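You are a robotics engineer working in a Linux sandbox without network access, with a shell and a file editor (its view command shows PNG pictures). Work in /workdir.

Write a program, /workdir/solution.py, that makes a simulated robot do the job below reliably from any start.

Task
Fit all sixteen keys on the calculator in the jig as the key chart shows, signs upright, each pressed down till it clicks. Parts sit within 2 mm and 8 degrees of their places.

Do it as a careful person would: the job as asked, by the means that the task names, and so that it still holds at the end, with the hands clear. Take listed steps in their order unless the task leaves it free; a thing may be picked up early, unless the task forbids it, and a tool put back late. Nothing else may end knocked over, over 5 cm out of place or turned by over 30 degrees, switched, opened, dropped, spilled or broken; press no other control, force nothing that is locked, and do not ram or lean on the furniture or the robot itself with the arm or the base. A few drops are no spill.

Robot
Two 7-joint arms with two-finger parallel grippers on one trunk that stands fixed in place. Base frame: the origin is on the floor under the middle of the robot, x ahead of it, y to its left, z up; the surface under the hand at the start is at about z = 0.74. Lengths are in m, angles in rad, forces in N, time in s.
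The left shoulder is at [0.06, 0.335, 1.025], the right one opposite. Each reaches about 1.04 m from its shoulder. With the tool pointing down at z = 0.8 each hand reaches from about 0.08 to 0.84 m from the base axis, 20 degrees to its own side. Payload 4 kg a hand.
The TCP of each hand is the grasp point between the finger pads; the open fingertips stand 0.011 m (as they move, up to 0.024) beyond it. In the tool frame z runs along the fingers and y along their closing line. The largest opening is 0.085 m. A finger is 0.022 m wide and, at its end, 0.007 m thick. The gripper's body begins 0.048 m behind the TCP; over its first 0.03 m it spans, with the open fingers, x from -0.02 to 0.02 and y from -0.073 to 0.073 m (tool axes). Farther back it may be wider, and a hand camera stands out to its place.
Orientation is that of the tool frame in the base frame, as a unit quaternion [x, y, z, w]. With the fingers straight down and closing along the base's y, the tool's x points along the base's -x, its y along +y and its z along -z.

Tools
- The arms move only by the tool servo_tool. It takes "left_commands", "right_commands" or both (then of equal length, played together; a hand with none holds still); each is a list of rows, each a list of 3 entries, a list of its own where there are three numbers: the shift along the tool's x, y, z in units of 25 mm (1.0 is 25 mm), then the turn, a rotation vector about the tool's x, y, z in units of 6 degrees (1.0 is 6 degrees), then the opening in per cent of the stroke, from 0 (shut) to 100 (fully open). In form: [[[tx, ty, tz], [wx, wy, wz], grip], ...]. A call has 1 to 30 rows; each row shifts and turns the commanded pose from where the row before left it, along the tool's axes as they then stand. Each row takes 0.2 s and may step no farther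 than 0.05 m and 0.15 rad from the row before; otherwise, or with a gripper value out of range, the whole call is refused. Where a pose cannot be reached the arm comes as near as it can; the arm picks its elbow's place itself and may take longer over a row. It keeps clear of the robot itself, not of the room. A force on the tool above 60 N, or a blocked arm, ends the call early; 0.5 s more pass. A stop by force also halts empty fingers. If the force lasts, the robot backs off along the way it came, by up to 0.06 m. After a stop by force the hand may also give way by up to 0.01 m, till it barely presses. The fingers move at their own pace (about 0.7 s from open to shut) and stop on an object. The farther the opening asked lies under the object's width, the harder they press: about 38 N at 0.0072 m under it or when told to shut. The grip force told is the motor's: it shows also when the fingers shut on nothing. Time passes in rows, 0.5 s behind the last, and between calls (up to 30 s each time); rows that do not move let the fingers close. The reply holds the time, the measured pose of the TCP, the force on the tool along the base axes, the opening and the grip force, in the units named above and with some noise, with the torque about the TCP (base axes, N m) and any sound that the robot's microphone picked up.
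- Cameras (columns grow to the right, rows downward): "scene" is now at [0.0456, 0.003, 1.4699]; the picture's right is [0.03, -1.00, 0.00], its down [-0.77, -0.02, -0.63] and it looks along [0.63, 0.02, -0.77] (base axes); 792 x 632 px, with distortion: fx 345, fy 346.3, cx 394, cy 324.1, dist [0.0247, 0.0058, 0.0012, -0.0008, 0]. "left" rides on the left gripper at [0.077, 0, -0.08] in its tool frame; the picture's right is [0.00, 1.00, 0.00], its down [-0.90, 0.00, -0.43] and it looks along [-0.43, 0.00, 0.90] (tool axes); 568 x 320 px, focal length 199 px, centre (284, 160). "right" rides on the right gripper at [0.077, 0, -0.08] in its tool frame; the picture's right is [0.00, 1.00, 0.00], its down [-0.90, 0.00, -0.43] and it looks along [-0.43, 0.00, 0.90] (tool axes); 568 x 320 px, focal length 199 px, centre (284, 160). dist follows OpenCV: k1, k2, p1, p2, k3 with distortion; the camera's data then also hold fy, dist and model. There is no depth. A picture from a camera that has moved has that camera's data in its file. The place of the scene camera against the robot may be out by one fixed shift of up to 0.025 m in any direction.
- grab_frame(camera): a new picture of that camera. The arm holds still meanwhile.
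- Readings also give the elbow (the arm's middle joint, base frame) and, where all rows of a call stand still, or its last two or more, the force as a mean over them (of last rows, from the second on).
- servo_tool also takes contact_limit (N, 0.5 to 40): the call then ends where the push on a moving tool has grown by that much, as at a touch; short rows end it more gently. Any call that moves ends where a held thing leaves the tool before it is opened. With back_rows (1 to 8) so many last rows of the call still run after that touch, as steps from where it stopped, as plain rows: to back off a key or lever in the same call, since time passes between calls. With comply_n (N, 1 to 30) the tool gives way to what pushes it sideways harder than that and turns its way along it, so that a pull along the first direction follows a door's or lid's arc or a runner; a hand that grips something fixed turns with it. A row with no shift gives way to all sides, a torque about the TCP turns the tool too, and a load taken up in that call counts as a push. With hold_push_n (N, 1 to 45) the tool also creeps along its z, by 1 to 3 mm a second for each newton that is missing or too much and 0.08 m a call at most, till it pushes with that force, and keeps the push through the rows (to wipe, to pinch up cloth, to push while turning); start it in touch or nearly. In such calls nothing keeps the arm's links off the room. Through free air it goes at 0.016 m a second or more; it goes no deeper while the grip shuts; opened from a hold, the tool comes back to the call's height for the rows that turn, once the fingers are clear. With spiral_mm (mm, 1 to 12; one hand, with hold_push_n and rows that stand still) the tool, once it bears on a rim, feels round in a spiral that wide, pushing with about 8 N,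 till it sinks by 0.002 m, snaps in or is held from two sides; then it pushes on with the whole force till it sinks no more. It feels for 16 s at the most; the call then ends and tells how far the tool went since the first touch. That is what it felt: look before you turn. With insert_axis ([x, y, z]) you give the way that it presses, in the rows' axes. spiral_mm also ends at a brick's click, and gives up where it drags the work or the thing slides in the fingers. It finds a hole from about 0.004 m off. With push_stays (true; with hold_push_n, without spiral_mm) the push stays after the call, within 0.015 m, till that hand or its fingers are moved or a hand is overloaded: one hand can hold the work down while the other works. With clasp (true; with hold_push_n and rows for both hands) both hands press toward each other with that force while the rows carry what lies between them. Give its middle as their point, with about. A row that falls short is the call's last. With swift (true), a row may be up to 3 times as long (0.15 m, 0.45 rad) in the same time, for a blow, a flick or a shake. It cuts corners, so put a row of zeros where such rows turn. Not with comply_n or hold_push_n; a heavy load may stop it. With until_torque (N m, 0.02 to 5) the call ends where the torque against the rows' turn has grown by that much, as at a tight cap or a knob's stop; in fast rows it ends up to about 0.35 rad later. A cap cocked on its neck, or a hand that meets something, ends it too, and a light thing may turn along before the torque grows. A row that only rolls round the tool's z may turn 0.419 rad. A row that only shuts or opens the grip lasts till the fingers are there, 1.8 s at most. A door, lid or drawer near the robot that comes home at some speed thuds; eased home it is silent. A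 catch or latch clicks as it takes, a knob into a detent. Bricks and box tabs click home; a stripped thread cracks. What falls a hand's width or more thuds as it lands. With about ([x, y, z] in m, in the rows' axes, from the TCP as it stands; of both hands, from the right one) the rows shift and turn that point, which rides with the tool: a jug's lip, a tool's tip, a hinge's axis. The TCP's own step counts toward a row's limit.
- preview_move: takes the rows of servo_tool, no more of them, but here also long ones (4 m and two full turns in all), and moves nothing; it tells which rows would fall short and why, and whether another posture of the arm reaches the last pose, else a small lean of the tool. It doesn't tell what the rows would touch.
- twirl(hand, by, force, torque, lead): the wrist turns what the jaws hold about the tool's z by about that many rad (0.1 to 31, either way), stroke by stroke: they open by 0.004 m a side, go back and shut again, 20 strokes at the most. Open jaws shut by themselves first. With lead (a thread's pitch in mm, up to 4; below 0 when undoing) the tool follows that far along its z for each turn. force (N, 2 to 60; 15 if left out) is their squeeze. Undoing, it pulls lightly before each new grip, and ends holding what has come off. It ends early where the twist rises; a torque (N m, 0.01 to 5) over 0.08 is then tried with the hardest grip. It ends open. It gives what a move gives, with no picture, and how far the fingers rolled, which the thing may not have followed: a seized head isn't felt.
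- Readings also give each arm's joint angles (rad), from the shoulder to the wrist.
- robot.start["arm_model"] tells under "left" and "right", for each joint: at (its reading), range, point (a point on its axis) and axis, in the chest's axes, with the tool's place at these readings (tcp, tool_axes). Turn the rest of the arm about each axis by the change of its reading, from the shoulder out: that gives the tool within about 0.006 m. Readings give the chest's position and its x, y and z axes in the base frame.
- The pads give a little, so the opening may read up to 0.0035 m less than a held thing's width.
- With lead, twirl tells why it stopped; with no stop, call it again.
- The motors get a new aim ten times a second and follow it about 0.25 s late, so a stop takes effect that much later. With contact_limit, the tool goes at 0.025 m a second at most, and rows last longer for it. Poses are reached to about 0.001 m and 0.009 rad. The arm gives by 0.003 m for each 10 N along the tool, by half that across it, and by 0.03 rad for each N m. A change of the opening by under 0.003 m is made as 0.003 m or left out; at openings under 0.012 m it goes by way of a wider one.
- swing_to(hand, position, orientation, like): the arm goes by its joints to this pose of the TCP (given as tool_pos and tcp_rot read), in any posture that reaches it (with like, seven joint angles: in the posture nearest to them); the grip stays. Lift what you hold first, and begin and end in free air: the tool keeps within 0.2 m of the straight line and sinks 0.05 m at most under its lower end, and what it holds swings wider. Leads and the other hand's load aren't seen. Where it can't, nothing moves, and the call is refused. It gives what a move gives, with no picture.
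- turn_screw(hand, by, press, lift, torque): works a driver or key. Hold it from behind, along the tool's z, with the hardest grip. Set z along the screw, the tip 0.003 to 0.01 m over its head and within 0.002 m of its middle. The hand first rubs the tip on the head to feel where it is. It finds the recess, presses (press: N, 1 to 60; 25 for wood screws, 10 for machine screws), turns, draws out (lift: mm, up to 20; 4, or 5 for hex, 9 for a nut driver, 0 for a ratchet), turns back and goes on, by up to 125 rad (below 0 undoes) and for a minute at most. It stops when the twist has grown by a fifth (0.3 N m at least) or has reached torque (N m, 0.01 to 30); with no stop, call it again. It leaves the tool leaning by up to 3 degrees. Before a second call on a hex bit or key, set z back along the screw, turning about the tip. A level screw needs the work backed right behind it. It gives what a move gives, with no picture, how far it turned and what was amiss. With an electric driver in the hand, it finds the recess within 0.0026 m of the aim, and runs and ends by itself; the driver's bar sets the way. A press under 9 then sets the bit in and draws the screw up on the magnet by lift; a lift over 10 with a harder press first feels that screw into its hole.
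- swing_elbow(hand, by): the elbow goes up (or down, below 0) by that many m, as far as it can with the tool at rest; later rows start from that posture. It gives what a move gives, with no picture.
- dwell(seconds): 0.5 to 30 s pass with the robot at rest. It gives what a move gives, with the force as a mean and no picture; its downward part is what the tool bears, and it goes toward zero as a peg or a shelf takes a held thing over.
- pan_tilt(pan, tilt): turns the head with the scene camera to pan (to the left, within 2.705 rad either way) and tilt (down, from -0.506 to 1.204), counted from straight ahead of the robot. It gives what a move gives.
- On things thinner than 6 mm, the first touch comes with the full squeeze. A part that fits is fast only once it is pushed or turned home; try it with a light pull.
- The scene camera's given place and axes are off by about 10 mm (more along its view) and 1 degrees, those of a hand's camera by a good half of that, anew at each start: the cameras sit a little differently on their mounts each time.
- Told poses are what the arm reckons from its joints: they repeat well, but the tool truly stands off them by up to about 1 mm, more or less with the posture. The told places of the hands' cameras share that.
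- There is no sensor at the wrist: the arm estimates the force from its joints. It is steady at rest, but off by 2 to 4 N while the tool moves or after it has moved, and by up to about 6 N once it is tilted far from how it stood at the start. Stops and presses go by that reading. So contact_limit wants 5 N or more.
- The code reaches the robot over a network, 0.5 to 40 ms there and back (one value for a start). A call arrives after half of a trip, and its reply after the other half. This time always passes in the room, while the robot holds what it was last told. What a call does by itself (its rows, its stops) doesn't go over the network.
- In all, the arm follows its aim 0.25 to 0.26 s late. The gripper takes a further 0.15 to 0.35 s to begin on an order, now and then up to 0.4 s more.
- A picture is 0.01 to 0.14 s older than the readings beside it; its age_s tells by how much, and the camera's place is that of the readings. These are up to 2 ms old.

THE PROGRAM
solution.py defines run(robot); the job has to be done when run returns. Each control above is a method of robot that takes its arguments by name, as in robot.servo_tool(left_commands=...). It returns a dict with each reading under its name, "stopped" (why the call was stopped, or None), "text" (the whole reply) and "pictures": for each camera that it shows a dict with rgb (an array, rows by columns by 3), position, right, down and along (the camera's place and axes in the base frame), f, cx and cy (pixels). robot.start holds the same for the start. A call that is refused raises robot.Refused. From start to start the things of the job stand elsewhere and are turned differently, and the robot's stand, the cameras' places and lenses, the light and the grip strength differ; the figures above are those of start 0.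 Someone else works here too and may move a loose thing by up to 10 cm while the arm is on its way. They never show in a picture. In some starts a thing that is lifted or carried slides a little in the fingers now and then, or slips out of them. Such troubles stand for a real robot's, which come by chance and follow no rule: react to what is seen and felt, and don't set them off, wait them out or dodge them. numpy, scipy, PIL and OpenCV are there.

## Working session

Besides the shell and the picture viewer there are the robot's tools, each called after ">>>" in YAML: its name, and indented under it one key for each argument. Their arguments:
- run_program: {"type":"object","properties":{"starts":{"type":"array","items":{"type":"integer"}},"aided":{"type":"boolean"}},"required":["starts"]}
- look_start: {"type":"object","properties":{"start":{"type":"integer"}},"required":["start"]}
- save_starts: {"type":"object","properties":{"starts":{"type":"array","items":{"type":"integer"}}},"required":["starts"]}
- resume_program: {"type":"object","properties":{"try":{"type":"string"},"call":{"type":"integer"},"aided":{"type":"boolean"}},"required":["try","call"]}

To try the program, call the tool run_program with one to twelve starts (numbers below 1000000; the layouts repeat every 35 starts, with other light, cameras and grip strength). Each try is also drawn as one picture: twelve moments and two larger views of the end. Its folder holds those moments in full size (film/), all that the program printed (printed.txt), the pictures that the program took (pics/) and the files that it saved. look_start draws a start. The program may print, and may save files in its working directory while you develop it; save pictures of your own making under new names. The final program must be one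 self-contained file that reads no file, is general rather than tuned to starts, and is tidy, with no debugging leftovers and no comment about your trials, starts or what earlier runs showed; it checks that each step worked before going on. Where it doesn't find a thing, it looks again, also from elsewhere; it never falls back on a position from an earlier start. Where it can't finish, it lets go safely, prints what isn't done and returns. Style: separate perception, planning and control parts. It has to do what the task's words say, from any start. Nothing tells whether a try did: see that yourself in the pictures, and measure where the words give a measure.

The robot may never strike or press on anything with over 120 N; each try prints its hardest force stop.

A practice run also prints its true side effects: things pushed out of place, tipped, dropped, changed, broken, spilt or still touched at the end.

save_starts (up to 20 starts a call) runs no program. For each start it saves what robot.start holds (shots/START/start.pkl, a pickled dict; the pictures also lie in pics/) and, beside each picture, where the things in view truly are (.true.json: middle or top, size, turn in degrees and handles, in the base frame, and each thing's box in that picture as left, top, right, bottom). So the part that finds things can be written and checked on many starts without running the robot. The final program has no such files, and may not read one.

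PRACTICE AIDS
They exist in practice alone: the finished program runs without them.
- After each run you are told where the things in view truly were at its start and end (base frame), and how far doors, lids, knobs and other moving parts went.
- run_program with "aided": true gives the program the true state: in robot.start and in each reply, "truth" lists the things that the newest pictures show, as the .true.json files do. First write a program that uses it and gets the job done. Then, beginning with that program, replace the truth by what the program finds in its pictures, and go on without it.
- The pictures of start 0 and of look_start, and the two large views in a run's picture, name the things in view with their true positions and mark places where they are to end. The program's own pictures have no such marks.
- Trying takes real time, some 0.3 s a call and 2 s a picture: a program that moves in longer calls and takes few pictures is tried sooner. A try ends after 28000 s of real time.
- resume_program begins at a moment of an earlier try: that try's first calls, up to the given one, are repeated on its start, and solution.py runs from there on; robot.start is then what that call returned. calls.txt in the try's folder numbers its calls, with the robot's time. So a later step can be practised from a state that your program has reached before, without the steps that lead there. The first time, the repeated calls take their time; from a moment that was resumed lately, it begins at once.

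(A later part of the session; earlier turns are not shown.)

```bash
cd /workdir && cat parts/22_calc.py parts/24_scene.py parts/26_chart.py
```

```text
# =============================================================================
# Perception: the calculator
# =============================================================================

def match_grid(spots, grid, stretch, twist):
    """Find a grid of four rows of four among spots on a plane.

    The spots may be out of scale by the share stretch and turned by twist.
    Gives the numbers of the grid's points that were found and of their spots, or None.
    """
    spots, grid = (points[:, 0] + 1j * points[:, 1] for points in (spots, grid))
    pitch = min(abs(grid[1] - grid[0]), abs(grid[4] - grid[0]))
    best, best_score = None, 0
    for a, b in itertools.permutations(range(len(spots)), 2):
        scale = (spots[b] - spots[a]) / (grid[3] - grid[0])
        if abs(abs(scale) - 1) > stretch or abs(np.angle(scale)) > twist:
            continue
        for first in grid[::4]:
            misses = abs(((grid - first) * scale + spots[a])[:, None] - spots) / pitch
            hit = misses.min(axis=1) < 0.25
            score = (0.5 - misses.min(axis=1)[hit]).sum()
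            if hit.sum() >= 13 and score > best_score:
                best, best_score = (np.flatnonzero(hit), misses.argmin(axis=1)[hit]), score
    return best


def dark_spots(view, height):
    """Middles of the socket-sized dark spots, as points on a level plane."""
    light = cv2.morphologyEx(view.grey, cv2.MORPH_CLOSE, np.ones((19, 19), np.uint8))
    dark = ((view.grey < 0.68 * light) & (light > 45)).astype(np.uint8)
    _, _, stats, middles = cv2.connectedComponentsWithStats(dark)
    points = view.on_level(middles[1:], height)
    area = stats[1:, cv2.CC_STAT_AREA] * view.pixel_size(points) ** 2
    return points[(area > 12 * MM ** 2) & (area < 140 * MM ** 2) & view.shows(points)]


@dataclass
class Sighting:
    """The calculator as one picture shows it: its frame, and sockets with their pixels."""
    view: View
    frame: Pose
    sockets: np.ndarray
    pixels: np.ndarray


def find_calculator(view, bench):
    """Find the calculator by its grid of empty sockets; None if the picture does not show it."""
    spots = dark_spots(view, bench + DECK_HEIGHT)
    grid = np.array([socket(cell) for cell in CELLS])
    match = match_grid(spots, grid, 0.16, np.pi)
    if match is None:
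        return None
    spots = spots[match[1]]

    def sighting(sockets):
        model, seen = (points[:, 0] + 1j * points[:, 1] for points in (sockets, spots))
        yaw = np.angle(np.vdot(model - model.mean(), seen - seen.mean()))
        origin = seen.mean() - model.mean() * np.exp(1j * yaw)
        return Sighting(view, Pose.flat(origin.real, origin.imag, bench, yaw), sockets, view.project(spots))

    def bench_under_display(option):
        patch = plane_grid((0.1, 0.02), 0.005) + (0, 0.09, DECK_HEIGHT)
        return sample(view.bench, view.project(option.frame(patch))).mean()
    return min(sighting(grid[match[0]]), sighting(grid[15 - match[0]]), key=bench_under_display)


def socket_rims(view, frame, cells, reach):
    """The rims of these empty sockets as measured: points on the calculator, pixels and normals."""
    rims = Edges.join([Edges.rectangle(socket(cell), SOCKET_RIM, 2 * MM, 1.6 * MM) for cell in cells])
    rims = rims[view.shows(frame(rims.points + rims.outward * 2 * MM))]
    if len(rims.points) == 0:
        return rims.points, np.zeros((0, 2)), np.zeros((0, 2))
    pixels, normals = rims.in_view(view, frame)
    found, slope = find_edges(view.grey, pixels, normals, reach, polarity=1)
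    sharp = slope > 0.1 * sample(view.grey, found + 2 * normals)
    return rims.points[sharp], found[sharp], normals[sharp]


def calibrate(camera, views, bench):
    """Correct the camera's mount from views of the empty sockets; the calculator's frame, or None."""
    sightings = [sighting for sighting in (find_calculator(view, bench) for view in views) if sighting]
    if len(sightings) < 4:
        return None
    first = sightings[0].frame
    spread = np.array([6 * MM] * 3 + [0.012] * 3)

    def unpack(x):
        return CAMERA_MOUNT @ Pose.nudge(x), Pose.flat(*(first.pos + (x[6], x[7], 0)), first.yaw + x[8])

    def solve(x, measured):
        def misfit(x):
            mount, frame = unpack(x)
            errors = [((view.project(frame(points), view.tool @ mount) - pixels) * normals).sum(axis=1)
                      for view, points, pixels, normals in measured]
            return np.concatenate(errors + [x[:6] / spread])
        return least_squares(misfit, x, loss="soft_l1", f_scale=0.7, x_scale=0.01)

    def middles(seen):
        facing = np.sign(np.cos(seen.frame.yaw - first.yaw))
        return (seen.view, np.repeat(seen.sockets * (facing, facing, 1), 2, 0), np.repeat(seen.pixels, 2, 0),
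                np.tile(np.eye(2), (len(seen.pixels), 1)))
    fit = solve(np.zeros(9), [middles(seen) for seen in sightings])
    for reach in (2.5, 1.5):
        camera.mount, frame = unpack(fit.x)
        fit = solve(fit.x, [(seen.view, *socket_rims(seen.view, frame, CELLS, reach)) for seen in sightings])
    camera.mount, frame = unpack(fit.x)
    camera.residual = np.median(abs(fit.fun)), fit.x, len(sightings)  #DEV
    return frame if np.median(abs(fit.fun)) < 0.8 else None


def sight_calculator(view, scene):
    """The calculator's frame as this picture shows it, from its empty sockets and fitted keys."""
    empty = [cell for cell in CELLS if cell not in scene.fitted]
    caps = [Solid(scene.frame @ seat(cell), CAP) for cell in scene.fitted]
    faces = [Edges.rectangle(seat(cell).pos, np.ptp(CAP, axis=0), 4 * MM, 2 * MM) for cell in scene.fitted]
    outlines = Edges.join([Edges.rectangle(UP * DECK_HEIGHT - (0, 0.6 * MM, 0), DECK_SIZE, 4 * MM)] + faces)

    def measure(frame, reach):
        points, pixels, normals = socket_rims(view, frame, empty, reach)
        free = in_sight(view, frame(points), caps)
        return [(view, points[free], pixels[free], normals[free]),
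                colour_edges(view, outlines[in_sight(view, frame(outlines.points), caps)], frame, reach)]
    return align(scene.frame, measure, [2 * MM, 2 * MM, 0.05 * MM, 1e-5, 1e-5, 0.005], (3, 2, 1.5),
                 scene.frame.raised(DECK_HEIGHT))


# =============================================================================
# Perception: what stands on the bench
# =============================================================================

MAP_STEP = 0.0025
MAP_CORNER, MAP_SHAPE = np.array([0.1, -0.7]), (380, 560)
KEY_LEVELS = np.array([5, 10, 15, 20]) * MM
HIGH_LEVELS = np.array([26, 33, 42, 54, 70, 90, 120, 160, 220, 300]) * MM


def disc(diameter):
    cells = int(diameter / MAP_STEP) // 2 * 2 + 1
    return cv2.getStructuringElement(cv2.MORPH_ELLIPSE, (cells, cells))


@dataclass(eq=False)
class Key:
    """A loose key. Once its sign is read, cell is its place and the pose's y points to the sign's top."""
    pose: Pose
    cell: tuple = None
    views: list = field(default_factory=list)

    @property
    def middle(self):
        return self.pose(KEY_MIDDLE)

    @property
    def upright(self):
        return self.pose.tilt < np.radians(7)


class Scene:
    """The jig, the trays, the chart and the keys as boxes, and all else as a map of heights."""

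    def __init__(self, frame):
        self.frame, self.bench = frame, frame.pos[2]
        self.trays, self.charts, self.loose, self.fitted = [], [], [], {}
        cells = np.stack(np.indices(MAP_SHAPE), axis=-1) * MAP_STEP + MAP_CORNER
        self.floor = np.concatenate([cells, np.full(MAP_SHAPE + (1,), self.bench)], axis=-1)
        self.clutter = np.zeros(MAP_SHAPE)

    @property
    def missing(self):
        return len(CELLS) - len(self.fitted) - len(self.loose)

    @property
    def fixtures(self):
        jig = [Solid(self.frame, extent) for extent in (JIG_PLATE, CASE, *JIG_BLOCKS)]
        fitted = [Solid(pose, CAP) for pose in self.fitted.values()]
        return jig + [Solid(self.frame @ DISPLAY_POSE, DISPLAY)] + self.trays + self.charts + fitted

    def solids(self, near, reach, without=None):
        """The boxes within reach of a point, leaving out one key."""
        keys = [solid for key in self.loose if key is not without for solid in key_solids(key.pose)]
        return [solid for solid in self.fixtures + keys if solid.distance(near) < reach]

    def support(self, points):
        """The height of the bench or the fixture under each point."""
        middle = points.reshape(-1, 3).mean(axis=0)
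        reach = np.linalg.norm(points - middle, axis=-1).max() + 0.06
        tops = [solid.top(points) for solid in self.fixtures if solid.distance(middle) < reach]
        return np.max([np.full(points.shape[:-1], self.bench)] + tops, axis=0)

    def clutter_top(self, points):
        cells = np.clip(np.round((points[..., :2] - MAP_CORNER) / MAP_STEP).astype(int), 0, np.array(MAP_SHAPE) - 1)
        return self.bench + self.clutter[cells[..., 0], cells[..., 1]]

    def footprint(self, solids, margin):
        mask = np.zeros(MAP_SHAPE, np.uint8)
        for solid in solids:
            cells = (solid.corners[:, :2] - MAP_CORNER) / MAP_STEP
            cv2.fillConvexPoly(mask, cv2.convexHull(np.round(cells[:, ::-1] * 8).astype(np.int32)), 1, shift=3)
        return cv2.dilate(mask, disc(2 * margin)) > 0

    def carve(self, views, level, where):
        """Those cells of a level of the map through which no picture shows the bench."""
        filled = where.copy()
        for view in views:
            points = self.floor[filled] + UP * level
            if len(points):
                bench = view.cached("sure bench", lambda: cv2.erode(view.bench, np.ones((2, 2), np.uint8)))
                depth = view.pixel_size(points) * view.focal
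                filled[filled] = (sample(bench, view.project(points) + 0.5) < 0.6) | (depth < 0.03) | (depth > 0.45)
        return filled

    def survey(self, views):
        """Map the bench from these pictures; the middles of the small things that no box accounts for."""
        slices = [self.carve(views, level, np.ones(MAP_SHAPE, bool)) for level in KEY_LEVELS]
        self.trays = []
        self.trays = find_trays(slices[2] & ~self.footprint(self.fixtures, 5 * MM), views, self)
        unknown = np.any(slices, axis=0) & ~self.footprint(self.fixtures, 3 * MM)
        unknown[:20] = unknown[-20:] = unknown[:, :20] = unknown[:, -20:] = True
        bulky = cv2.morphologyEx(unknown.astype(np.uint8), cv2.MORPH_OPEN, disc(0.04))
        small = unknown & ~(cv2.dilate(bulky, disc(0.01)) > 0)
        self.clutter, filled = np.zeros(MAP_SHAPE), unknown & (cv2.dilate(bulky, disc(0.015)) > 0)
        for level in HIGH_LEVELS:
            self.clutter[filled] = level
            filled = self.carve(views, level, filled)
        return self.spots(small)

    def spots(self, mask):
        """The middles of a mask's blobs, the thickest first; a long blob gives several."""
        thickness = cv2.GaussianBlur(mask.astype(np.float32), (0, 0), 5 * MM / MAP_STEP) * mask
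        found = []
        while thickness.max() > 0.2 and len(found) < 40:
            cell = np.unravel_index(thickness.argmax(), MAP_SHAPE)
            found.append(self.floor[cell] + UP * 0.012)
            cv2.circle(thickness, (int(cell[1]), int(cell[0])), round(0.021 / MAP_STEP), 0, -1)
        return found


def find_trays(filled, views, scene):
    """The grey and black key trays among the filled cells at the height of their tops."""
    size, rim = np.ptp(TRAY, axis=0), Edges.rectangle(TRAY[1] * UP, np.ptp(TRAY, axis=0), 8 * MM, 4 * MM)
    bulky = cv2.morphologyEx(filled.astype(np.uint8), cv2.MORPH_OPEN, disc(0.045))
    trays = []
    for contour in cv2.findContours(bulky, cv2.RETR_LIST, cv2.CHAIN_APPROX_SIMPLE)[0]:
        outline = cv2.boxPoints(cv2.minAreaRect(contour))[:, ::-1] * MAP_STEP + MAP_CORNER
        short, long = sorted((outline[1] - outline[0], outline[2] - outline[1]), key=np.linalg.norm)
        if abs(np.linalg.norm([short, long], axis=1) - size[:2]).max() > 0.025:
            continue
        pose = Pose.flat(*outline.mean(axis=0), scene.bench, np.arctan2(long[1], long[0]) - np.pi / 2)
        top = pose(plane_grid(size[:2] * 0.8, 0.01).reshape(-1, 3) + TRAY[1] * UP)
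        near = [view for view in views if view.shows(top).mean() > 0.5 and view.pixel_size(pose.pos) < 2 * MM]
        colours = [np.median(sample(view.rgb, view.project(top[view.shows(top)])), axis=0) for view in near]
        if not near or np.median(np.ptp(colours, axis=1) / np.max(colours, axis=1)) > 0.2:
            continue

        def measure(place, reach):
            return [colour_edges(view, rim[view.shows(place(rim.points))], place, reach) for view in near]
        trays.append(Solid(align(pose, measure, [0.01, 0.01, 1e-5, 1e-5, 1e-5, 0.1], (5, 3, 2)), TRAY))
    return trays


# =============================================================================
# Perception: the key chart and the signs on the keys
# =============================================================================

CHART_GRID = np.array([((column - 1.5) * CHART_PITCH[0], (1.5 - row) * CHART_PITCH[1], 0) for row, column in CELLS])
SIGN_STEP, SIGN_SHIFT = 0.4 * MM, 2
SIGN_WINDOW = plane_grid((17.6 * MM, 14.4 * MM), SIGN_STEP)


def chart_pose(x, y, z, yaw, slope):
    return Pose(turn(UP, yaw) @ turn((1, 0, 0), slope), (x, y, z))


def find_chart_cells(view, guess):
    """The pixels of the chart's sixteen cells, which are brighter than the lines between them; or None."""
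    brightest = cv2.GaussianBlur(view.rgb.max(axis=2), (0, 0), 0.5)
    usual = 0.75 * CHART_PITCH.prod() / view.pixel_size(guess.pos) ** 2
    blobs = []
    for level in range(60, 250, 10):
        outlines, nesting = cv2.findContours((brightest > level).astype(np.uint8), cv2.RETR_CCOMP, cv2.CHAIN_APPROX_NONE)
        for k, outline in enumerate(outlines):
            moments = cv2.moments(outline)
            if (nesting[0, k, 3] < 0 and 0.3 * usual < moments["m00"] < 2.5 * usual
                    and moments["m00"] > 0.93 * cv2.contourArea(cv2.convexHull(outline))):
                blobs.append(np.array([moments["m10"], moments["m01"]]) / moments["m00"])
    middles, blobs = [], np.array(blobs)
    while len(blobs):
        same = np.linalg.norm(blobs - blobs[0], axis=1) < 4
        middles.append(np.median(blobs[same], axis=0))
        blobs = blobs[~same]
    if len(middles) < 16:
        return None
    match = match_grid(view.on_plane(np.array(middles), guess), CHART_GRID, 0.4, 0.5)
    if match is None:
        return None
    warp, _ = cv2.findHomography(CHART_GRID[match[0], :2], np.array(middles)[match[1]], cv2.LMEDS)
    cells = cv2.perspectiveTransform(CHART_GRID[None, :, :2], warp)[0]
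    found = np.linalg.norm(cells[:, None] - np.array(middles), axis=2).min(axis=1) < 2
    return cells if found.sum() >= 14 and sample(view.clear, cells).min() > 0.9 else None


def locate_chart(sightings, guess):
    """The chart's card, from its cells in pictures taken at different places."""
    def misfit(x):
        points = chart_pose(*x[:5])(CHART_GRID * x[5])
        return np.concatenate([(view.project(points) - cells).ravel() for view, cells in sightings])
    x = least_squares(misfit, [*guess.pos, guess.yaw, CHART_SLOPE, 1.0]).x
    return Solid(chart_pose(*x[:5]), CHART_CARD * x[5])


@dataclass
class Reading:
    """A key's sign: its cell, whether it points against the pose's y, and the leads over the other choices."""
    cell: tuple
    reversed: bool
    lead: float
    turn_lead: float
    likeness: float


class Signs:
    """The sixteen signs as the chart shows them, to the scale of a key."""

    def __init__(self, sightings):
        rows, columns = SIGN_WINDOW.shape[:2]
        window = plane_grid(((columns + 2 * SIGN_SHIFT) * SIGN_STEP, (rows + 2 * SIGN_SHIFT) * SIGN_STEP), SIGN_STEP)
        window = np.clip(window[..., :2] * CHART_SCALE, -0.385 * CHART_PITCH - (MM, 0), 0.385 * CHART_PITCH + (MM, 0))
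        points = CHART_GRID[:, None, None, :2] + window
        pictures = []
        for view, cells in sightings:
            warp, _ = cv2.findHomography(CHART_GRID[:, :2], cells)
            pixels = cv2.perspectiveTransform(points.reshape(1, -1, 2), warp).reshape(points.shape)
            pictures.append(sample(view.rgb, pixels).min(axis=-1))
        self.pictures = np.mean(pictures, axis=0)

    def likeness(self, view, pose, solids):
        """How well each sign matches the face, both ways round, and how many pixels tell so."""
        points = pose(SIGN_WINDOW)
        seen = in_sight(view, points, solids)
        if seen.mean() < 0.8 or (view.eye.pos - pose.pos) @ pose.rot[:, 2] < 0.02:
            return np.zeros((16, 2)), 0.0
        pixels = view.project(points)
        stretch = np.column_stack([pixels[0, 1] - pixels[0, 0], pixels[1, 0] - pixels[0, 0]])
        offsets = np.stack(np.meshgrid(np.arange(-6, 7), np.arange(-6, 7)), axis=-1)
        blur = np.exp(-0.5 * (np.linalg.norm(offsets @ stretch.T, axis=-1) / 0.6) ** 2).astype(np.float32)
        signs = np.array([[cv2.filter2D(np.rot90(sign, k).copy(), -1, blur / blur.sum()) for k in (0, 2)]
                          for sign in self.pictures])
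        signs = sliding_window_view(signs, seen.shape, axis=(2, 3))[..., seen].reshape(16, 2, -1, seen.sum())
        x, y = (SIGN_WINDOW[seen][:, :2] / 0.01).T
        shading = np.linalg.qr(np.column_stack([x ** 0, x, y]))[0]

        def pattern(values):
            values = values - values @ shading @ shading.T
            return values / np.sqrt((values ** 2).sum(axis=-1, keepdims=True) + 2.0 ** 2 * seen.sum())
        face = pattern(sample(view.rgb, pixels[seen]).min(axis=-1))
        return (pattern(signs) @ face).max(axis=2), abs(np.linalg.det(stretch)) * seen.sum()

    def read(self, views, pose, solids):
        """What these pictures show on the face of an upright key."""
        odds, best = np.zeros((16, 2)), np.zeros((16, 2))
        for view in views:
            face = align_key([view], pose, solids, [MM, MM, 1e-5, 1e-5, 1e-5, 0.02], (2, 1.5))
            likeness, pixels = self.likeness(view, face, solids)
            odds -= pixels / 16 * np.log(1.03 - np.maximum(likeness, 0) ** 2)
            best = np.maximum(best, likeness)
        first, second = np.argsort(-odds.max(axis=1))[:2]
        way = odds[first].argmax()
        return Reading(CELLS[first], bool(way), odds[first].max() - odds[second].max(), np.ptp(odds[first]),
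                       best[first, way])

    def needs_turn(self, cell):
        """Whether this sign looks different upside down."""
        sign = self.pictures[CELLS.index(cell)]
        upside_down = np.rot90(sign, 2)[SIGN_SHIFT:-SIGN_SHIFT, SIGN_SHIFT:-SIGN_SHIFT].copy()
        return cv2.matchTemplate(sign, upside_down, cv2.TM_CCOEFF_NORMED).max() < 0.97
```

```bash
cd /workdir && cat parts/28_keys.py parts/40_reach.py parts/44_room.py
```

```text
# =============================================================================
# Perception: where a key lies
# =============================================================================

KEY_EDGES = Edges.join([Edges.of_box(CAP, 2 * MM), Edges.of_box(STEM, 2 * MM)])
UPRIGHT_TURNS = np.array([turn(UP, yaw) for yaw in np.radians(np.arange(0, 180, 10))])
ALL_TURNS = np.array([upright @ turn(axis, tilt) for upright in UPRIGHT_TURNS for axis in np.eye(3)[:2]
                      for tilt in np.radians(np.arange(-170, 181, 10))])
PATCH_STEP, KEY_SPAN, PATCH_SPAN, EDGE_BINS = 1.5 * MM, 12, 17, 8
FAINT_EDGE = 0.35
STANDING = [6 * MM, 6 * MM, 1e-5, 1e-5, 1e-5, 0.2]
LYING = [6 * MM, 6 * MM, 4 * MM, 0.2, 0.2, 0.2]


def through_key(origins, directions, margin=0.0):
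    """Whether segments, given in a key's frame, pass through it."""
    return ray_hits(grown(CAP, margin), origins, directions) | ray_hits(grown(STEM, margin), origins, directions)


def visible_edges(view, pose, solids):
    eye = pose.inverse()(view.eye.pos)
    edges = KEY_EDGES[~through_key(KEY_EDGES.points, eye - KEY_EDGES.points, -0.25 * MM)]
    return edges[in_sight(view, pose(edges.points), solids)]


def strangeness(view, points, solids):
    """1 where the picture shows a thing that is not known, below 0 on the bench, else 0."""
    beyond = points + unit(points.reshape(-1, 3).mean(axis=0) - view.eye.pos) * 0.15
    known = np.zeros(points.shape[:-1], bool)
    for solid in solids:
        known |= solid.crosses(beyond + (points - view.eye.pos) * 0.5, view.eye.pos, 1.0 * MM)
    bench = sample(view.bench, view.project(points))
    return (1 - bench) * ~known - 1.5 * bench


def facing(view, point):
    """A frame at a point whose z looks at the camera."""
    toward = unit(view.eye.pos - point)
    right = unit(np.cross(view.eye.rot[:, 1], -toward))
    return Pose(np.column_stack([right, np.cross(toward, right), toward]), point)


def patch_features(view, frame, solids):
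    """Maps on a plane that faces the camera: edges by their direction, and strangeness."""
    count = 2 * (KEY_SPAN + PATCH_SPAN) + 1
    fine = frame(plane_grid((count * PATCH_STEP,) * 2, PATCH_STEP / 2))
    tone = cv2.GaussianBlur(sample(view.tone, view.project(fine)), (0, 0), 0.6)
    blur = max(1.0, view.pixel_size(frame.pos) / (PATCH_STEP / 2))
    down, right = (2 * blur * slope for slope in np.gradient(tone, axis=(0, 1)))
    angles = np.arange(EDGE_BINS) * np.pi / EDGE_BINS
    across = np.array([np.linalg.norm(right * np.sin(a) + down * np.cos(a), axis=2) for a in angles])
    edges = np.tanh(np.maximum(across - 1.5 * np.roll(across, EDGE_BINS // 2, axis=0), 0) / EDGE_STEP)
    edges = edges.reshape(EDGE_BINS, count, 2, count, 2).max(axis=(2, 4)) - FAINT_EDGE
    points = frame(plane_grid((count * PATCH_STEP,) * 2, PATCH_STEP))
    seen = in_sight(view, points + (view.eye.pos - points) * 0.08, solids)
    return (np.concatenate([edges, strangeness(view, points, solids)[None]]) * seen).astype(np.float32)


def key_templates(frame, turns):
    """For each turn of a key, how much each feature around its middle speaks for it."""
    width = 2 * KEY_SPAN + 1
    seen_as = frame.rot.T @ turns
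    to_key = seen_as.transpose(0, 2, 1)
    toward = seen_as[:, None, 2]
    visible = ~through_key(KEY_EDGES.points, toward, -0.25 * MM)
    places = np.round((KEY_EDGES.points - KEY_MIDDLE) @ to_key / PATCH_STEP).astype(int)
    along = KEY_EDGES.along @ to_key
    bins = np.round(np.arctan2(along[..., 1], along[..., 0]) / np.pi * EDGE_BINS).astype(int) % EDGE_BINS
    templates = np.zeros((len(turns), EDGE_BINS + 1, width, width), np.float32)
    np.add.at(templates, (np.arange(len(turns))[:, None], bins, KEY_SPAN - places[..., 1], KEY_SPAN + places[..., 0]),
              visible * np.linalg.norm(along[..., :2], axis=-1))
    behind = (plane_grid((width * PATCH_STEP,) * 2, PATCH_STEP).reshape(-1, 3) - UP * 0.05) @ seen_as + KEY_MIDDLE
    templates[:, -1] = 0.12 * through_key(behind, toward).reshape(-1, width, width)
    return templates.reshape(len(turns), -1)


def resting_heights(scene, places, turns):
    """The height of the middle of a key that is lowered at each place in each turn."""
    size = 2 * (np.ptp(places[:, 0]) / 2 + 0.02)
    middle = places.mean(axis=0)
    ground = scene.support(plane_grid((size, size), MM) + middle).astype(np.float32)
    ground = cv2.erode(ground, np.ones((4, 4), np.uint8))
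    offsets = (np.vstack([KEY_CORNERS, KEY_EDGES.points[::4]]) - KEY_MIDDLE) @ turns.transpose(0, 2, 1)
    if np.ptp(ground) == 0:
        return np.repeat(ground[0, 0] - offsets[..., 2].min(axis=1)[:, None], len(places), axis=1)
    heights = np.zeros((len(turns), len(places)))
    for offset in offsets.transpose(1, 0, 2):
        cells = ((places - middle + offset[:, None]) / MM * (1, -1, 0) + len(ground) / 2).astype(int)
        heights = np.maximum(heights, ground[cells[..., 1], cells[..., 0]] - offset[:, 2:])
    return heights


def search_key(scene, views, spot, solids, turns, count):
    """The likeliest poses of a key that rests within 15 mm of a spot."""
    places = plane_grid((0.0315, 0.0315), PATCH_STEP).reshape(-1, 3) + spot
    middles = np.repeat(places[None], len(turns), axis=0)
    middles[..., 2] = resting_heights(scene, places, turns)
    spot = np.append(spot[:2], np.median(middles[..., 2]))
    scores = np.zeros(middles.shape[:2])
    for view in views:
        frame = facing(view, spot)
        patches = sliding_window_view(patch_features(view, frame, solids), (2 * KEY_SPAN + 1,) * 2, axis=(1, 2))
        maps = key_templates(frame, turns) @ patches.transpose(0, 3, 4, 1, 2).reshape(-1, (2 * PATCH_SPAN + 1) ** 2)
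        local, distance = frame.inverse()(middles), np.linalg.norm(view.eye.pos - spot)
        cells = np.round(local[..., :2] / (1 - local[..., 2:] / distance) / PATCH_STEP).astype(int)
        inside = abs(cells).max(axis=-1) <= PATCH_SPAN
        index = inside * ((PATCH_SPAN - cells[..., 1]) * (2 * PATCH_SPAN + 1) + PATCH_SPAN + cells[..., 0])
        scores += inside * np.take_along_axis(maps, index, axis=1)
    best_places = scores.argmax(axis=1)
    poses = []
    for k in np.argsort(-scores.max(axis=1))[:20 * count]:
        pose = Pose(turns[k], middles[k, best_places[k]] - turns[k] @ KEY_MIDDLE)
        if len(poses) < count and all(key_distance(pose, other) > 3.5 * MM for other in poses):
            poses.append(pose)
    return poses


HALF_TURN = Pose(turn(UP, np.pi))


def key_distance(pose, other):
    """How far the corners of a key are from those of the other pose, whichever way the sign points."""
    return min(np.linalg.norm(pose(KEY_CORNERS) - twin(KEY_CORNERS), axis=1).max()
               for twin in (other, other @ HALF_TURN))


def align_key(views, pose, solids, spread, reaches=(3, 2, 1.5, 1.5), pivot=None):
    def measure(place, reach):
        return [colour_edges(view, visible_edges(view, place, solids), place, reach) for view in views]
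    return align(pose, measure, spread, reaches, pivot or Pose(pos=pose(KEY_MIDDLE)))


def key_evidence(view, pose, solids):
    """How well a picture bears out a key: the sum of evidence, and the most that it could have been."""
    edges = visible_edges(view, pose, solids)
    if len(edges.points) < 5:
        return 0.0, 0.0
    pixels, normals = edges.in_view(view, pose)
    across, along = (np.linalg.norm(sample(view.tone, pixels + 0.8 * way) - sample(view.tone, pixels - 0.8 * way), axis=1)
                     for way in (normals, normals[:, ::-1] * (1, -1)))
    frame = facing(view, pose(KEY_MIDDLE))
    lengths = np.linalg.norm(np.cross(edges.along @ pose.rot.T, frame.rot[:, 2]), axis=1)
    sharp = np.tanh(np.maximum(across - 1.5 * along, 0) / EDGE_STEP) - FAINT_EDGE
    points = frame(plane_grid((0.036, 0.036), PATCH_STEP)).reshape(-1, 3)
    eye = pose.inverse()(view.eye.pos)
    points = points[through_key(eye, 2 * (pose.inverse()(points) - eye))]
    points = points[in_sight(view, points + (view.eye.pos - points) * 0.08, solids)]
    filled = strangeness(view, points, solids).sum() if len(points) else 0.0
    return (lengths * sharp).sum() + 0.12 * filled, lengths.sum() * (1 - FAINT_EDGE) + 0.12 * len(points)


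def stood_upright(scene, pose):
    """The pose set upright on what is under its stem, if it is nearly so."""
    heights = scene.support(pose(surface(STEM, 2 * MM))).ravel() + KEY_HEIGHT
    height = heights[np.argmin(abs(heights - pose.pos[2]))]
    if pose.tilt > np.radians(9) or abs(height - pose.pos[2]) > 3 * MM:
        return None
    return Pose.flat(*pose.pos[:2], height, pose.yaw)


@dataclass
class Fit:
    pose: Pose
    evidence: float
    share: float


def rate_key(views, pose, solids):
    evidence, most = np.sum([key_evidence(view, pose, solids) for view in views], axis=0)
    return Fit(pose, evidence, evidence / max(most, 40.0))


def fit_key(scene, views, spot, turns, without=None):
    """The key that best explains these pictures of a spot."""
    solids = scene.solids(spot, 0.08, without)
    fits = []
    for pose in search_key(scene, views, spot, solids, turns, 2 if turns is UPRIGHT_TURNS else 8):
        if turns is not UPRIGHT_TURNS:
            pose = align_key(views, pose, solids, LYING, (3, 2.5, 2, 1.5, 1.5))
        upright = stood_upright(scene, pose)
        fits.append(rate_key(views, align_key(views, upright, solids, STANDING) if upright else pose, solids))
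    return max(fits, key=lambda fit: fit.evidence)


def best_views(views, spot, count):
    """The nearest of the pictures that show a spot."""
    ring = spot + plane_grid((0.03, 0.03), 0.01).reshape(-1, 3)
    showing = [view for view in views if view.shows(ring).mean() > 0.7]
    return sorted(showing, key=lambda view: np.linalg.norm(view.eye.pos - spot))[:count]


def squared(held, line):
    """A key's pose in the tool frame, once the pads have turned its direction line to theirs and centred it."""
    seen = held.rot @ line
    axis = np.cross(seen, (0, 1, 0))
    rot = turn(unit(axis), np.arctan2(np.linalg.norm(axis), seen[1])) @ held.rot
    return Pose(rot, held(CAP.mean(axis=0)) * (1, 0, 1) - rot @ CAP.mean(axis=0))


def measure_hold(view, held):
    """The pose of a gripped key in the tool frame, from a picture and a close guess."""
    pose = view.tool @ held
    spread = [0.6 * MM, 0.2 * MM, 0.3 * MM, 1e-5, 0.02, 1e-5]
    return view.tool.inverse() @ align_key([view], pose, [], spread, (2.5, 2, 1.5), Pose(view.tool.rot, pose.pos))


def slide_in_hand(before, after, held):
    """How far the sign of a gripped key has moved between two pictures, in the key's frame."""
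    step = 0.25 * MM
    sign, face = (sample(view.tone, view.project((view.tool @ held)(plane_grid(size, step)))).mean(axis=2)
                  for view, size in ((before, (0.015, 0.013)), (after, (0.025, 0.023))))
    scores = cv2.matchTemplate(face, sign, cv2.TM_CCOEFF_NORMED)
    row, column = np.array(np.unravel_index(scores.argmax(), scores.shape)) - len(scores) // 2
    log('  slide score', scores.max())  #DEV
    return np.array([column, -row, 0]) * step


# =============================================================================
# Planning: what the arms reach
# =============================================================================

SHOULDERS = {"left": np.array([0.06, 0.335, 1.025]), "right": np.array([0.06, -0.335, 1.025])}
SIDE = {"left": 1.0, "right": -1.0}
UPPER_ARM, FOREARM, WRIST_TO_TCP = 0.4208, 0.3143, 0.3095
FULL_REACH = 0.722


@dataclass
class Posture:
    """The elbow-up posture for a tool pose. Roll runs from stop (0) to stop (2 pi)."""
    stretch: float
    swing: float
    bend: float
    roll: float
    joints: list

    @property
    def feasible(self):
        return (0.27 < self.stretch < FULL_REACH and 0.22 < self.bend < 1.9
                and abs(self.swing) < 1.9 and 0.15 < self.roll < 2 * np.pi - 0.15)

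    @property
    def awkwardness(self):
        return (((self.stretch - 0.52) / 0.15) ** 2 + ((self.bend - 1.0) / 0.6) ** 2 + self.swing ** 2
                + ((self.roll - np.pi) / 2.8) ** 4)


def posture(hand, pose):
    along = pose.rot[:, 2]
    span = pose.pos - WRIST_TO_TCP * along - SHOULDERS[hand]
    stretch = np.linalg.norm(span)
    out, left = span / stretch, unit(np.cross(UP, span))
    reach = min(stretch, UPPER_ARM + FOREARM - 1e-4)
    rise = np.arccos(np.clip((UPPER_ARM ** 2 + reach ** 2 - FOREARM ** 2) / (2 * UPPER_ARM * reach), -1, 1))
    upper = np.cos(rise) * out + np.sin(rise) * np.cross(out, left)
    fore = unit(reach * out - UPPER_ARM * upper)
    hinge = unit(np.cross(fore, along))
    swing = np.arctan2(np.cross(left, hinge) @ fore, left @ hinge)
    bend = np.arccos(np.clip(fore @ along, -1, 1))
    roll = np.arctan2(np.cross(pose.rot[:, 1], hinge) @ along, hinge @ pose.rot[:, 1]) % (2 * np.pi)
    side = SIDE[hand]
    joints = [-side * np.arctan2(span[1], span[0]), np.arccos(upper[2]), 0.0,
              np.arccos(np.clip(upper @ fore, -1, 1)), side * swing, bend, side * (np.pi - roll)]
    return Posture(stretch, swing, bend, roll, [float(q) for q in joints])


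def glide(start, end, laps=0, step=0.045):
    """Poses from start (left out) to end; yaw goes the short way plus whole laps."""
    (yaw0, lean0), (yaw1, lean1) = yaw_and_lean(start.rot), yaw_and_lean(end.rot)
    sweep = wrap(yaw1 - yaw0) + 2 * np.pi * laps
    count = max(1, np.linalg.norm(end.pos - start.pos) / step,
                (abs(sweep) + np.linalg.norm(lean1 - lean0)) / 0.14)
    shares = np.linspace(0, 1, int(np.ceil(count)) + 1)[1:]
    return [Pose(tool_rot(yaw0 + s * sweep, lean0 + s * (lean1 - lean0)),
                 start.pos + s * (end.pos - start.pos)) for s in shares]


def glide_within_stops(hand, start, roll, end):
    """The glide whose way round keeps the wrist between its stops."""
    def overrun(path):
        rolls = np.unwrap([roll] + [posture(hand, pose).roll for pose in [start] + path])
        return abs(rolls[-1] - np.pi)
    return min((glide(start, end, laps) for laps in (0, 1, -1)), key=overrun)


# =============================================================================
# Planning: room for the hand
# =============================================================================

HAND_BOXES = [box(-40, 40, -45, 45, -150, -78), box(-48, 48, -48, 48, -360, -150),
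              box(62, 96, -17, 17, -112, -72), box(0, 78, -48, 48, -188, -138)]


@functools.lru_cache(maxsize=None)
def hand_shape(gap_mm):
    """Points on the hand in the tool frame, and the room that each needs beyond what a fingertip needs."""
    pads, backs, joints, links = zip(*(finger_boxes(gap_mm * MM, side) for side in (1, -1)))
    half = 55 + 0.22 * gap_mm
    palm = box(-20, 20, -half, half, -78, -36)
    parts = [(pads, 3.2 * MM, 0.0), (backs, 6 * MM, 0.0), (joints + links, 11 * MM, 2 * MM),
             ([palm] + HAND_BOXES, 17 * MM, 6 * MM)]
    clouds = [(surface(extent, spacing), extra) for extents, spacing, extra in parts for extent in extents]
    return np.vstack([cloud for cloud, _ in clouds]), np.concatenate([[extra] * len(cloud) for cloud, extra in clouds])


def room(scene, tools, gap, without=None, load=None):
    """The least clearance, 20 mm at most, of the hand at these poses, with a key held at the pose load."""
    points, extra = hand_shape(round(gap / MM))
    if load is not None:
        key = load(np.vstack([surface(CAP, 5 * MM), surface(STEM, 5 * MM)]))
        points, extra = np.vstack([points, key]), np.append(extra, np.zeros(len(key)))
    points, extra = np.vstack([tool(points) for tool in tools]), np.tile(extra, len(tools))
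    least = min(0.02, (points[:, 2] - scene.clutter_top(points) - extra).min())
    for solid in scene.solids(tools[0].pos, 2.0, without):
        low, high = solid.corners.min(axis=0) - 0.026, solid.corners.max(axis=0) + 0.026
        near = np.flatnonzero(points[:, 2] < high[2])
        near = near[((points[near] > low) & (points[near] < high)).all(axis=1)]
        if len(near):
            least = min(least, (solid.distance(points[near]) - extra[near]).min())
    return least


def outward(hand, point):
    """The level direction from the shoulder to a point."""
    return unit((point - SHOULDERS[hand]) * (1, 1, 0))


def bearing(hand, point):
    """The yaw of the tool at which its camera points to the shoulder."""
    return np.arctan2(*outward(hand, point)[1::-1])


def hub(scene):
    """A point over the open bench in front of the jig, where a hand can turn."""
    return scene.frame((0, -0.13, 0.17))


def routes(scene, hand, start, roll, goal):
    """Ways from one pose to another, as lists of poses: up, across and down, the lowest first."""
    def at(pose, height):
        return pose.raised(max(0.0, height - pose.pos[2]))

    def over_hub(pose):
        yaw = yaw_and_lean(pose.rot)[0] + bearing(hand, hub(scene)) - bearing(hand, pose.pos)
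        return Pose(tool_rot(yaw), hub(scene))
    heights = scene.bench + np.array([0.05, 0.065, 0.08, 0.1, 0.13, 0.17, 0.22])
    heights = np.unique(np.maximum(heights, min(start.pos[2], goal.pos[2])))
    for detour in ([], [over_hub(start), over_hub(goal)]):
        for height in heights:
            yield thread(hand, [start, at(start, height), *detour, at(goal, height), goal], roll)


def thread(hand, poses, roll, step=0.045):
    """A path through these poses (the first left out) that keeps the wrist between its stops."""
    path = []
    for last, pose in zip(poses, poses[1:]):
        if last.angle_to(pose) > 1e-4 or np.linalg.norm(pose.pos - last.pos) > 1e-5:
            leg = glide_within_stops(hand, last, roll, pose) if last.angle_to(pose) > 0.03 else glide(last, pose, 0, step)
            roll = np.unwrap([roll] + [posture(hand, between).roll for between in [last] + leg])[-1]
            path += leg
    return path or [poses[-1]]


def passable(scene, start, path, gap, load=None):
    """Whether the hand stays clear on a path; straight up from its start and down to its end it may pass close."""
    poses = [pose for last, end in zip([start] + path, path) for pose in glide(last, end, 0, 0.012)]
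    across = [pose for pose in poses
              if min(np.linalg.norm((pose.pos - end.pos)[:2]) + 0.05 * pose.angle_to(end) for end in (start, path[-1])) > 2 * MM]
    if not across:
        return True
    ends = min(room(scene, [pose], gap, load=load) for pose in (across[0], across[-1]))
    return ends > 3 * MM and room(scene, across, gap, load=load) > min(7 * MM, ends - MM)


def viewpoint(hand, target, yaw, distance, lean=None, drop=0.0):
    """The tool pose at which the camera sees the target, leant as far as the reach asks; or None."""
    sideways = np.cross(outward(hand, target), UP)
    for rotation in [lean] if lean is not None else [sideways * angle for angle in np.radians(np.arange(0, 46, 5))]:
        rot = tool_rot(yaw, rotation)
        eye = Pose(rot) @ CAMERA_MOUNT
        pose = Pose(rot, target - eye.rot @ unit(np.array([0, drop, 1.0])) * distance - eye.pos)
        if posture(hand, pose).feasible:
            return pose
    return None


def viewpoints(scene, hand, roll, spot, views):
    """Where to look at a spot from nearby; first the sides that nothing hides and these pictures do not show."""
    fixtures = [solid for solid in scene.fixtures if solid.distance(spot) < 0.1]
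    around = spot + plane_grid((0.024, 0.024), 0.008).reshape(-1, 3)
    known = [unit(view.eye.pos - spot) for view in views]
    options = []
    for yaw in bearing(hand, spot) + np.radians(np.arange(25, 340, 22)):
        for distance in (0.15, 0.18, 0.22):
            pose = viewpoint(hand, spot, yaw, distance, drop=0.1)
            if pose is not None and room(scene, [pose], STROKE) > 0.012:
                eye = (pose @ CAMERA_MOUNT).pos
                hidden = np.any([solid.crosses(around, eye, -MM) for solid in fixtures] or [[False]], axis=0).mean()
                novelty = min([0.65] + [np.linalg.norm(unit(eye - spot) - other) for other in known])
                slant = max(0.0, 0.8 - unit(eye - spot)[2])
                effort = 0.02 * abs(posture(hand, pose).roll - roll) + 2 * distance
                options.append((hidden + slant + effort - novelty, pose))
                break
    return [pose for _, pose in sorted(options, key=lambda option: option[0])]
```

```bash
cd /workdir && cat parts/46_grasp.py parts/60_arm.py parts/70_robot.py
```

```text
# =============================================================================
# Planning: how to take a key and where to bring it
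# =============================================================================

SEATING_DEPTH = 5.5 * MM  # how far the fingertips reach down the cap's sides, to stay above fitted keys
FINGER_HALF_WIDTH = 11 * MM
SLACK = 4.5 * MM  # between a pad and the key before the grip


@dataclass
class Plan:
    """One carry of a key. hold is the tool's pose in the key's frame, and goal the key's pose at the end."""
    hand: str
    hold: Pose
    width: float
    goal: Pose
    seats: bool
    slack: float = SLACK

    @property
    def opening(self):
        return self.width + 2 * self.slack


def closing_lines():
    """The four ways to set the pads on a cap's sides: the tool's y in the key's frame, and the cap's width."""
    return [(sign * np.eye(3)[axis], np.ptp(CAP[:, axis])) for axis in (0, 1) for sign in (1, -1)]


def hold_along(line, along, tip, width):
    """The tool's pose in the key's frame, for fingers that point along and end at the point tip."""
    return Pose(np.column_stack([np.cross(line, along), line, along]), tip - along * fingertip(width))


def seating_hold(line, width, lean, aside):
    """A hold on the top of the cap; the fingers may lean about their closing line and stand aside."""
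    along = turn(line, lean) @ -UP
    shift = along * (1, 1, 0) * 0.012 + np.cross(line, UP) * aside
    return hold_along(line, along, shift - UP * (SEATING_DEPTH - FINGER_HALF_WIDTH * abs(np.sin(lean))), width)


def at_ease(hand, tool):
    """Whether the arm reaches this pose and the one 40 mm above it."""
    return posture(hand, tool).feasible and posture(hand, tool.raised(0.04)).feasible


def fit_fingers(scene, key, plan):
    """Narrow the opening till the hand has room at the key; the room, below 0 where it has none."""
    tool = key.pose @ plan.hold
    for plan.slack in (SLACK, 3 * MM, 2 * MM):
        clearance = room(scene, [tool, tool.raised(0.012)], plan.opening, without=key)
        if clearance > 1.5 * MM:
            break
    return clearance - 0.8 * MM


def cramped(plan, clearance):
    """A cost for little room around the fingers."""
    return 2 * (SLACK - plan.slack) / MM + max(0.0, 4 - clearance / MM)


def cheapest(options, complete):
    """The best plan: options are (least cost, ...), and complete makes (further cost, plan) of one, or None."""
    best, best_cost = None, np.inf
    for cost, *option in sorted(options, key=lambda option: option[0]):
        if cost >= best_cost:
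            break
        further, plan = complete(*option) or (np.inf, None)
        if cost + further < best_cost:
            best, best_cost = plan, cost + further
    return best


def plan_seating(scene, key, busy_hand, dislike):
    """The best carry that takes an upright key straight to its socket, or None."""
    goal = scene.frame @ seat(key.cell)

    def complete(hand, line, width, lean, aside):
        plan = Plan(hand, seating_hold(line, width, lean, aside), width, goal, seats=True)
        if at_ease(hand, key.pose @ plan.hold) and at_ease(hand, goal.raised(0.01) @ plan.hold):
            clearance = fit_fingers(scene, key, plan)
            if clearance > 0 and room(scene, [goal.raised(0.012) @ plan.hold], plan.opening, key) > 0:
                return cramped(plan, clearance) + strain(plan, key) + dislike(plan), plan
        return None
    return cheapest([(abs(degrees) / 2 + abs(aside) / 2 + 2.5 * (hand != busy_hand),
                      hand, line, width, np.radians(degrees), aside * MM)
                     for hand in HANDS for line, width in closing_lines()
                     for degrees in range(-16, 17, 4) for aside in (0, 4, -4)], complete)


def strain(plan, key):
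    """A cost for a wrist that comes near its stops."""
    rolls = [posture(plan.hand, pose @ plan.hold).roll for pose in (key.pose, plan.goal)]
    return sum(6 * max(0.0, abs(roll - np.pi) - 2.6) + 0.1 * abs(roll - np.pi) for roll in rolls)


def free_spots(scene, key):
    """Points on the open bench where a key can be set down, the handiest first."""
    spots = scene.frame(plane_grid((0.44, 0.2), 0.02).reshape(-1, 3) + (0, -0.2, 0))
    ring = 0.07 * np.array([turn(UP, angle)[:, 0] for angle in np.arange(12) * np.pi / 6])
    spots = spots[(scene.clutter_top(spots[:, None] + ring) <= scene.bench).all(axis=1)]
    gaps = np.min([solid.distance(spots + UP * 0.01) for solid in scene.solids(key.middle, 2.0, key)], axis=0)
    costs = 4 * np.maximum(0.09 - gaps, 0) + np.linalg.norm(spots - (0.47, 0, scene.bench), axis=1)
    chosen = []
    for spot in spots[gaps > 0.035][np.argsort(costs[gaps > 0.035])]:
        if len(chosen) < 3 and all(np.linalg.norm(spot - other) > 0.07 for other in chosen):
            chosen.append(spot)
    return chosen


def relay_options(key, busy_hand):
    """Ways to take a key and set it down, each with a cost for leaning hands and for the tilt that remains.

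    The key turns about the closing line, as the hand's lean changes between taking it and setting it down.
    A lean above 0 brings the camera under the hand, where it has little room.
    """
    for hand, (line, width) in itertools.product(HANDS, closing_lines()):
        level, side = key.pose.rot @ line, np.cross(line, UP)
        if abs(level[2]) > 0.6:
            continue
        plumb = key.pose.rot.T @ unit(level * level[2] - UP)
        for lean, top in itertools.product(np.radians(np.arange(-60, 41, 10)), (UP, side, -side, -UP)):
            along = turn(line, -lean) @ plumb
            end_lean = np.arctan2(np.cross(along, -top) @ line, -along @ top)
            if np.radians(-66) < end_lean < np.radians(41):
                cost = (np.degrees(np.arccos(top[2])) / 3 + 2.5 * (hand != busy_hand) + 10 * abs(level[2])
                        + sum((12 if angle > 0 else 5) * angle ** 2 for angle in (lean, end_lean)))
                for depth, aside in itertools.product((6, 3, 0.5), (0, 4, -4, 8, -8)):
                    reach = min(depth * MM, 0.7 * np.ptp(CAP, axis=0) / 2 @ abs(along))
                    tip = CAP.mean(axis=0) + along * reach + np.cross(line, along) * aside * MM
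                    yield cost + (6 - depth) + abs(aside) / 2, hand, hold_along(line, along, tip, width), width, top


def plan_relay(scene, key, busy_hand, dislike):
    """The best carry that sets a key down on the open bench, upright or else nearer to it; or None."""
    spots = free_spots(scene, key)

    def complete(hand, hold, width, top):
        plan = Plan(hand, hold, width, None, seats=False)
        if at_ease(hand, key.pose @ hold):
            clearance = fit_fingers(scene, key, plan)
            plan.goal = resting_place(scene, key, plan, top, spots) if clearance > 0 else None
            if plan.goal is not None:
                return cramped(plan, clearance) + strain(plan, key) + dislike(plan), plan
        return None
    return cheapest(relay_options(key, busy_hand), complete)


def resting_place(scene, key, plan, top, spots):
    """A pose on one of the spots in which the key's direction top points up and the hand has room; or None."""
    line = plan.hold.rot[:, 1]
    lying = np.array([np.cross(line, top), line, top])
    height = -(KEY_CORNERS @ top).min()
    for spot in spots:
        poses = [Pose(turn(UP, yaw) @ lying, spot + UP * height) for yaw in np.radians(np.arange(0, 360, 15))]
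        poses = [pose for pose in poses if at_ease(plan.hand, pose @ plan.hold)]
        for pose in sorted(poses, key=lambda pose: posture(plan.hand, pose @ plan.hold).awkwardness)[:5]:
            if room(scene, [pose @ plan.hold], plan.width + 2 * SLACK, without=key) > 2 * MM:
                return pose
    return None


# =============================================================================
# Control: one arm
# =============================================================================

class Setback(Exception):
    """A step did not go as planned."""


class Arm:
    """An arm with its gripper and camera.

    aim is the commanded pose, from which the next rows count. shift brings
    this arm's readings into the frame that both arms share.
    """

    def __init__(self, robot, hand):
        self.robot, self.hand = robot, hand
        self.camera = Camera(hand)
        self.reading = robot.start
        self.shift = np.zeros(3)
        self.aim = self.pose
        self.opening = STROKE
        self.heard = []
        self.camera_offsets = []

    def read(self, name):
        return self.reading[f"{self.hand}_{name}"]

    @property
    def pose(self):
        return Pose(Rotation.from_quat(self.read("tcp_rot")).as_matrix(), self.read("tool_pos") + self.shift)

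    @property
    def gap(self):
        return self.read("finger_gap")

    @property
    def roll(self):
        return np.pi - SIDE[self.hand] * self.read("joint angles")[6]

    @property
    def tangled(self):
        """Whether the elbow has strayed far from its place above the line from shoulder to wrist."""
        joints = self.read("joint angles")
        return joints[1] < 0 or joints[3] < 0 or joints[5] < 0 or abs(joints[2]) > 1.1

    def rows(self, path):
        rows = []
        for last, pose in zip([self.aim] + path, path):
            step = last.inverse() @ pose
            spin = Rotation.from_matrix(step.rot).as_rotvec(degrees=True)
            rows.append([(step.pos / 0.025).tolist(), (spin / 6).tolist(), 100 * self.opening / STROKE])
        return {f"{self.hand}_commands": rows}

    def call(self, tool, **arguments):
        try:
            self.reading = tool(**arguments)
        except self.robot.Refused as refusal:
            raise Setback(f"a move was refused: {refusal}") from refusal
        NOW[0] = self.reading['t']  #DEV
        if self.reading.get("heard"):
            self.heard.append(str(self.reading["heard"]))
            log('heard', self.reading['heard'])  #DEV

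    def can_follow(self, path):
        """Whether the robot finds every part of a path in reach."""
        stride = -(-len(path) // 30)
        try:
            reply = self.robot.preview_move(**self.rows(path[::-stride][::-1]))
        except self.robot.Refused as e:
            log('preview refused', e)  #DEV
            return True
        if 'fall short' in reply['text']: log('preview', reply['text'])  #DEV
        return "fall short" not in reply["text"]

    def follow(self, path, **options):
        """Run along these poses; whether the arm got through without a stop."""
        for first in range(0, len(path), 30):
            part = path[first:first + 30]
            self.call(self.robot.servo_tool, **self.rows(part), **options)
            self.aim = part[-1]
            if self.reading["stopped"]:
                log("stopped", self.hand, self.reading["stopped"], self.read('force'), self.gap * 1000)  #DEV
                self.aim = self.pose
                return False
        return True

    def sweep(self, path, **options):
        """Follow a path through free air to its end, and keep aim true to where the tool comes."""
        if not self.follow(path, **options):
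            raise Setback(f"the {self.hand} arm was stopped: {self.reading['stopped']}")
        miss = self.aim.inverse() @ self.pose
        spin = Rotation.from_matrix(miss.rot).as_rotvec()
        far = np.linalg.norm(miss.pos) > 8 * MM or np.linalg.norm(spin) > 0.08
        if np.linalg.norm(miss.pos) > 3 * MM or np.linalg.norm(spin) > 0.03: log('miss', miss.pos * 1000, np.degrees(spin), self.read('joint angles'))  #DEV
        self.aim = self.pose if far else self.aim @ Pose.nudge(0.25 * np.append(miss.pos, spin))
        if far:
            raise Setback(f"the {self.hand} arm fell short")

    def go(self, *poses, step=0.045, **options):
        self.sweep(thread(self.hand, [self.aim, *poses], self.roll, step), **options)

    def step(self, shift, stride=0.045, **options):
        """Shift the commanded pose; whether the arm got through without a stop."""
        return self.follow(glide(self.aim, self.aim.shifted(shift), step=stride), **options)

    def trim(self, goal, point, tolerance=0.4 * MM):
        """Take out what friction in the joints leaves between a point on the tool and its goal."""
        for _ in range(4):
            miss = goal(point) - self.pose(point)
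            log('   trim', miss * 1000)  #DEV
            if abs(miss).max() < tolerance or not self.step(np.clip(miss, -3 * MM, 3 * MM)):
                return

    def grip(self, opening):
        self.opening = opening
        self.follow([self.aim] * 2)

    def untangle(self):
        """Bring the elbow back up while the tool stays where it is, in free air."""
        self.call(self.robot.swing_to, hand=self.hand, position=(self.aim.pos - self.shift).tolist(),
                  orientation=Rotation.from_matrix(self.aim.rot).as_quat().tolist(),
                  like=posture(self.hand, self.aim).joints)
        log('untangled', self.read('joint angles'))  #DEV

    def look(self):
        """A new picture. The camera's told place is finer than the tool's, but stands off it by a fixed shift."""
        picture = self.robot.grab_frame(camera=self.hand)["pictures"][self.hand]
        axes = np.array([picture["right"], picture["down"], picture["along"]]).T
        tool = Pose(Rotation.from_matrix(axes).as_matrix(), picture["position"] + self.shift) @ CAMERA_MOUNT.inverse()
        self.camera_offsets.append(tool.pos - self.pose.pos)
        view = View(self.camera, picture, tool.shifted(-np.median(self.camera_offsets, axis=0)), self.gap)
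        record(view, self)  #DEV
        return view


# =============================================================================
# Control: two arms over the bench
# =============================================================================

class Crew:
    """Both arms: one works over the bench while the other waits at its side."""

    def __init__(self, robot):
        self.arms = {hand: Arm(robot, hand) for hand in HANDS}
        self.busy = self.arms["left"]
        self.scene = None

    def park(self, arm):
        side = SIDE[arm.hand]
        rest = Pose(tool_rot(1.2 * side), (0.36, 0.45 * side, 0.98))
        if self.scene is not None and self.route(arm, rest):
            self.travel(arm, rest)
        else:
            arm.go(arm.aim.raised(max(0.0, 0.93 - arm.aim.pos[2])), rest)
        if arm.tangled:
            arm.untangle()

    def use(self, hand):
        """The arm of this side, with the other out of its way."""
        if self.busy.hand != hand or self.busy.tangled:
            log('park', self.busy.hand, self.busy.read('joint angles'))  #DEV
            self.park(self.busy)
            self.busy = self.arms[hand]
        return self.busy

    def handiest(self, point):
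        """The side that is to look at a point: the busy one, unless the point is far from it."""
        distances = {hand: np.linalg.norm((point - SHOULDERS[hand])[:2]) for hand in HANDS}
        return self.busy.hand if distances[self.busy.hand] < 0.68 else min(distances, key=distances.get)

    def route(self, arm, goal, load=None):
        """A clear path that the arm can follow, or None."""
        gap = arm.gap if load else max(arm.gap, arm.opening)
        refusals = 0
        for path in routes(self.scene, arm.hand, arm.aim, arm.roll, goal):
            if refusals < 4 and passable(self.scene, arm.aim, path, gap, load):
                if arm.can_follow(path):
                    return path
                refusals += 1
        return None

    def travel(self, arm, goal, load=None):
        """Bring the tool to a pose; load is the pose of a held key in the tool frame."""
        path = self.route(arm, goal, load)
        if path is None:
            log('no route', arm.hand, pp(arm.aim), pp(goal), arm.read('joint angles'), posture(arm.hand, goal))  #DEV
            raise Setback(f"the {arm.hand} arm finds no way to {goal.pos.round(2)}")
        arm.sweep(path)

    def look_from(self, arm, poses):
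        """Pictures from those of these poses that the hand can get to."""
        views = []
        for pose in poses:
            if pose is not None and room(self.scene, [pose], STROKE) > 0.01:
                arm.opening = STROKE
                path = self.route(arm, pose)
                if path is not None:
                    arm.sweep(path)
                    views.append(arm.look())
        return views

    def look_at(self, spot, views):
        """A close picture of a spot, from a side that these pictures do not show."""
        arm = self.use(self.handiest(spot))
        for pose in viewpoints(self.scene, arm.hand, arm.roll, spot, views)[:4]:
            for view in self.look_from(arm, [pose]):
                return view
        raise Setback(f"no hand can look at {spot.round(2)}")
```

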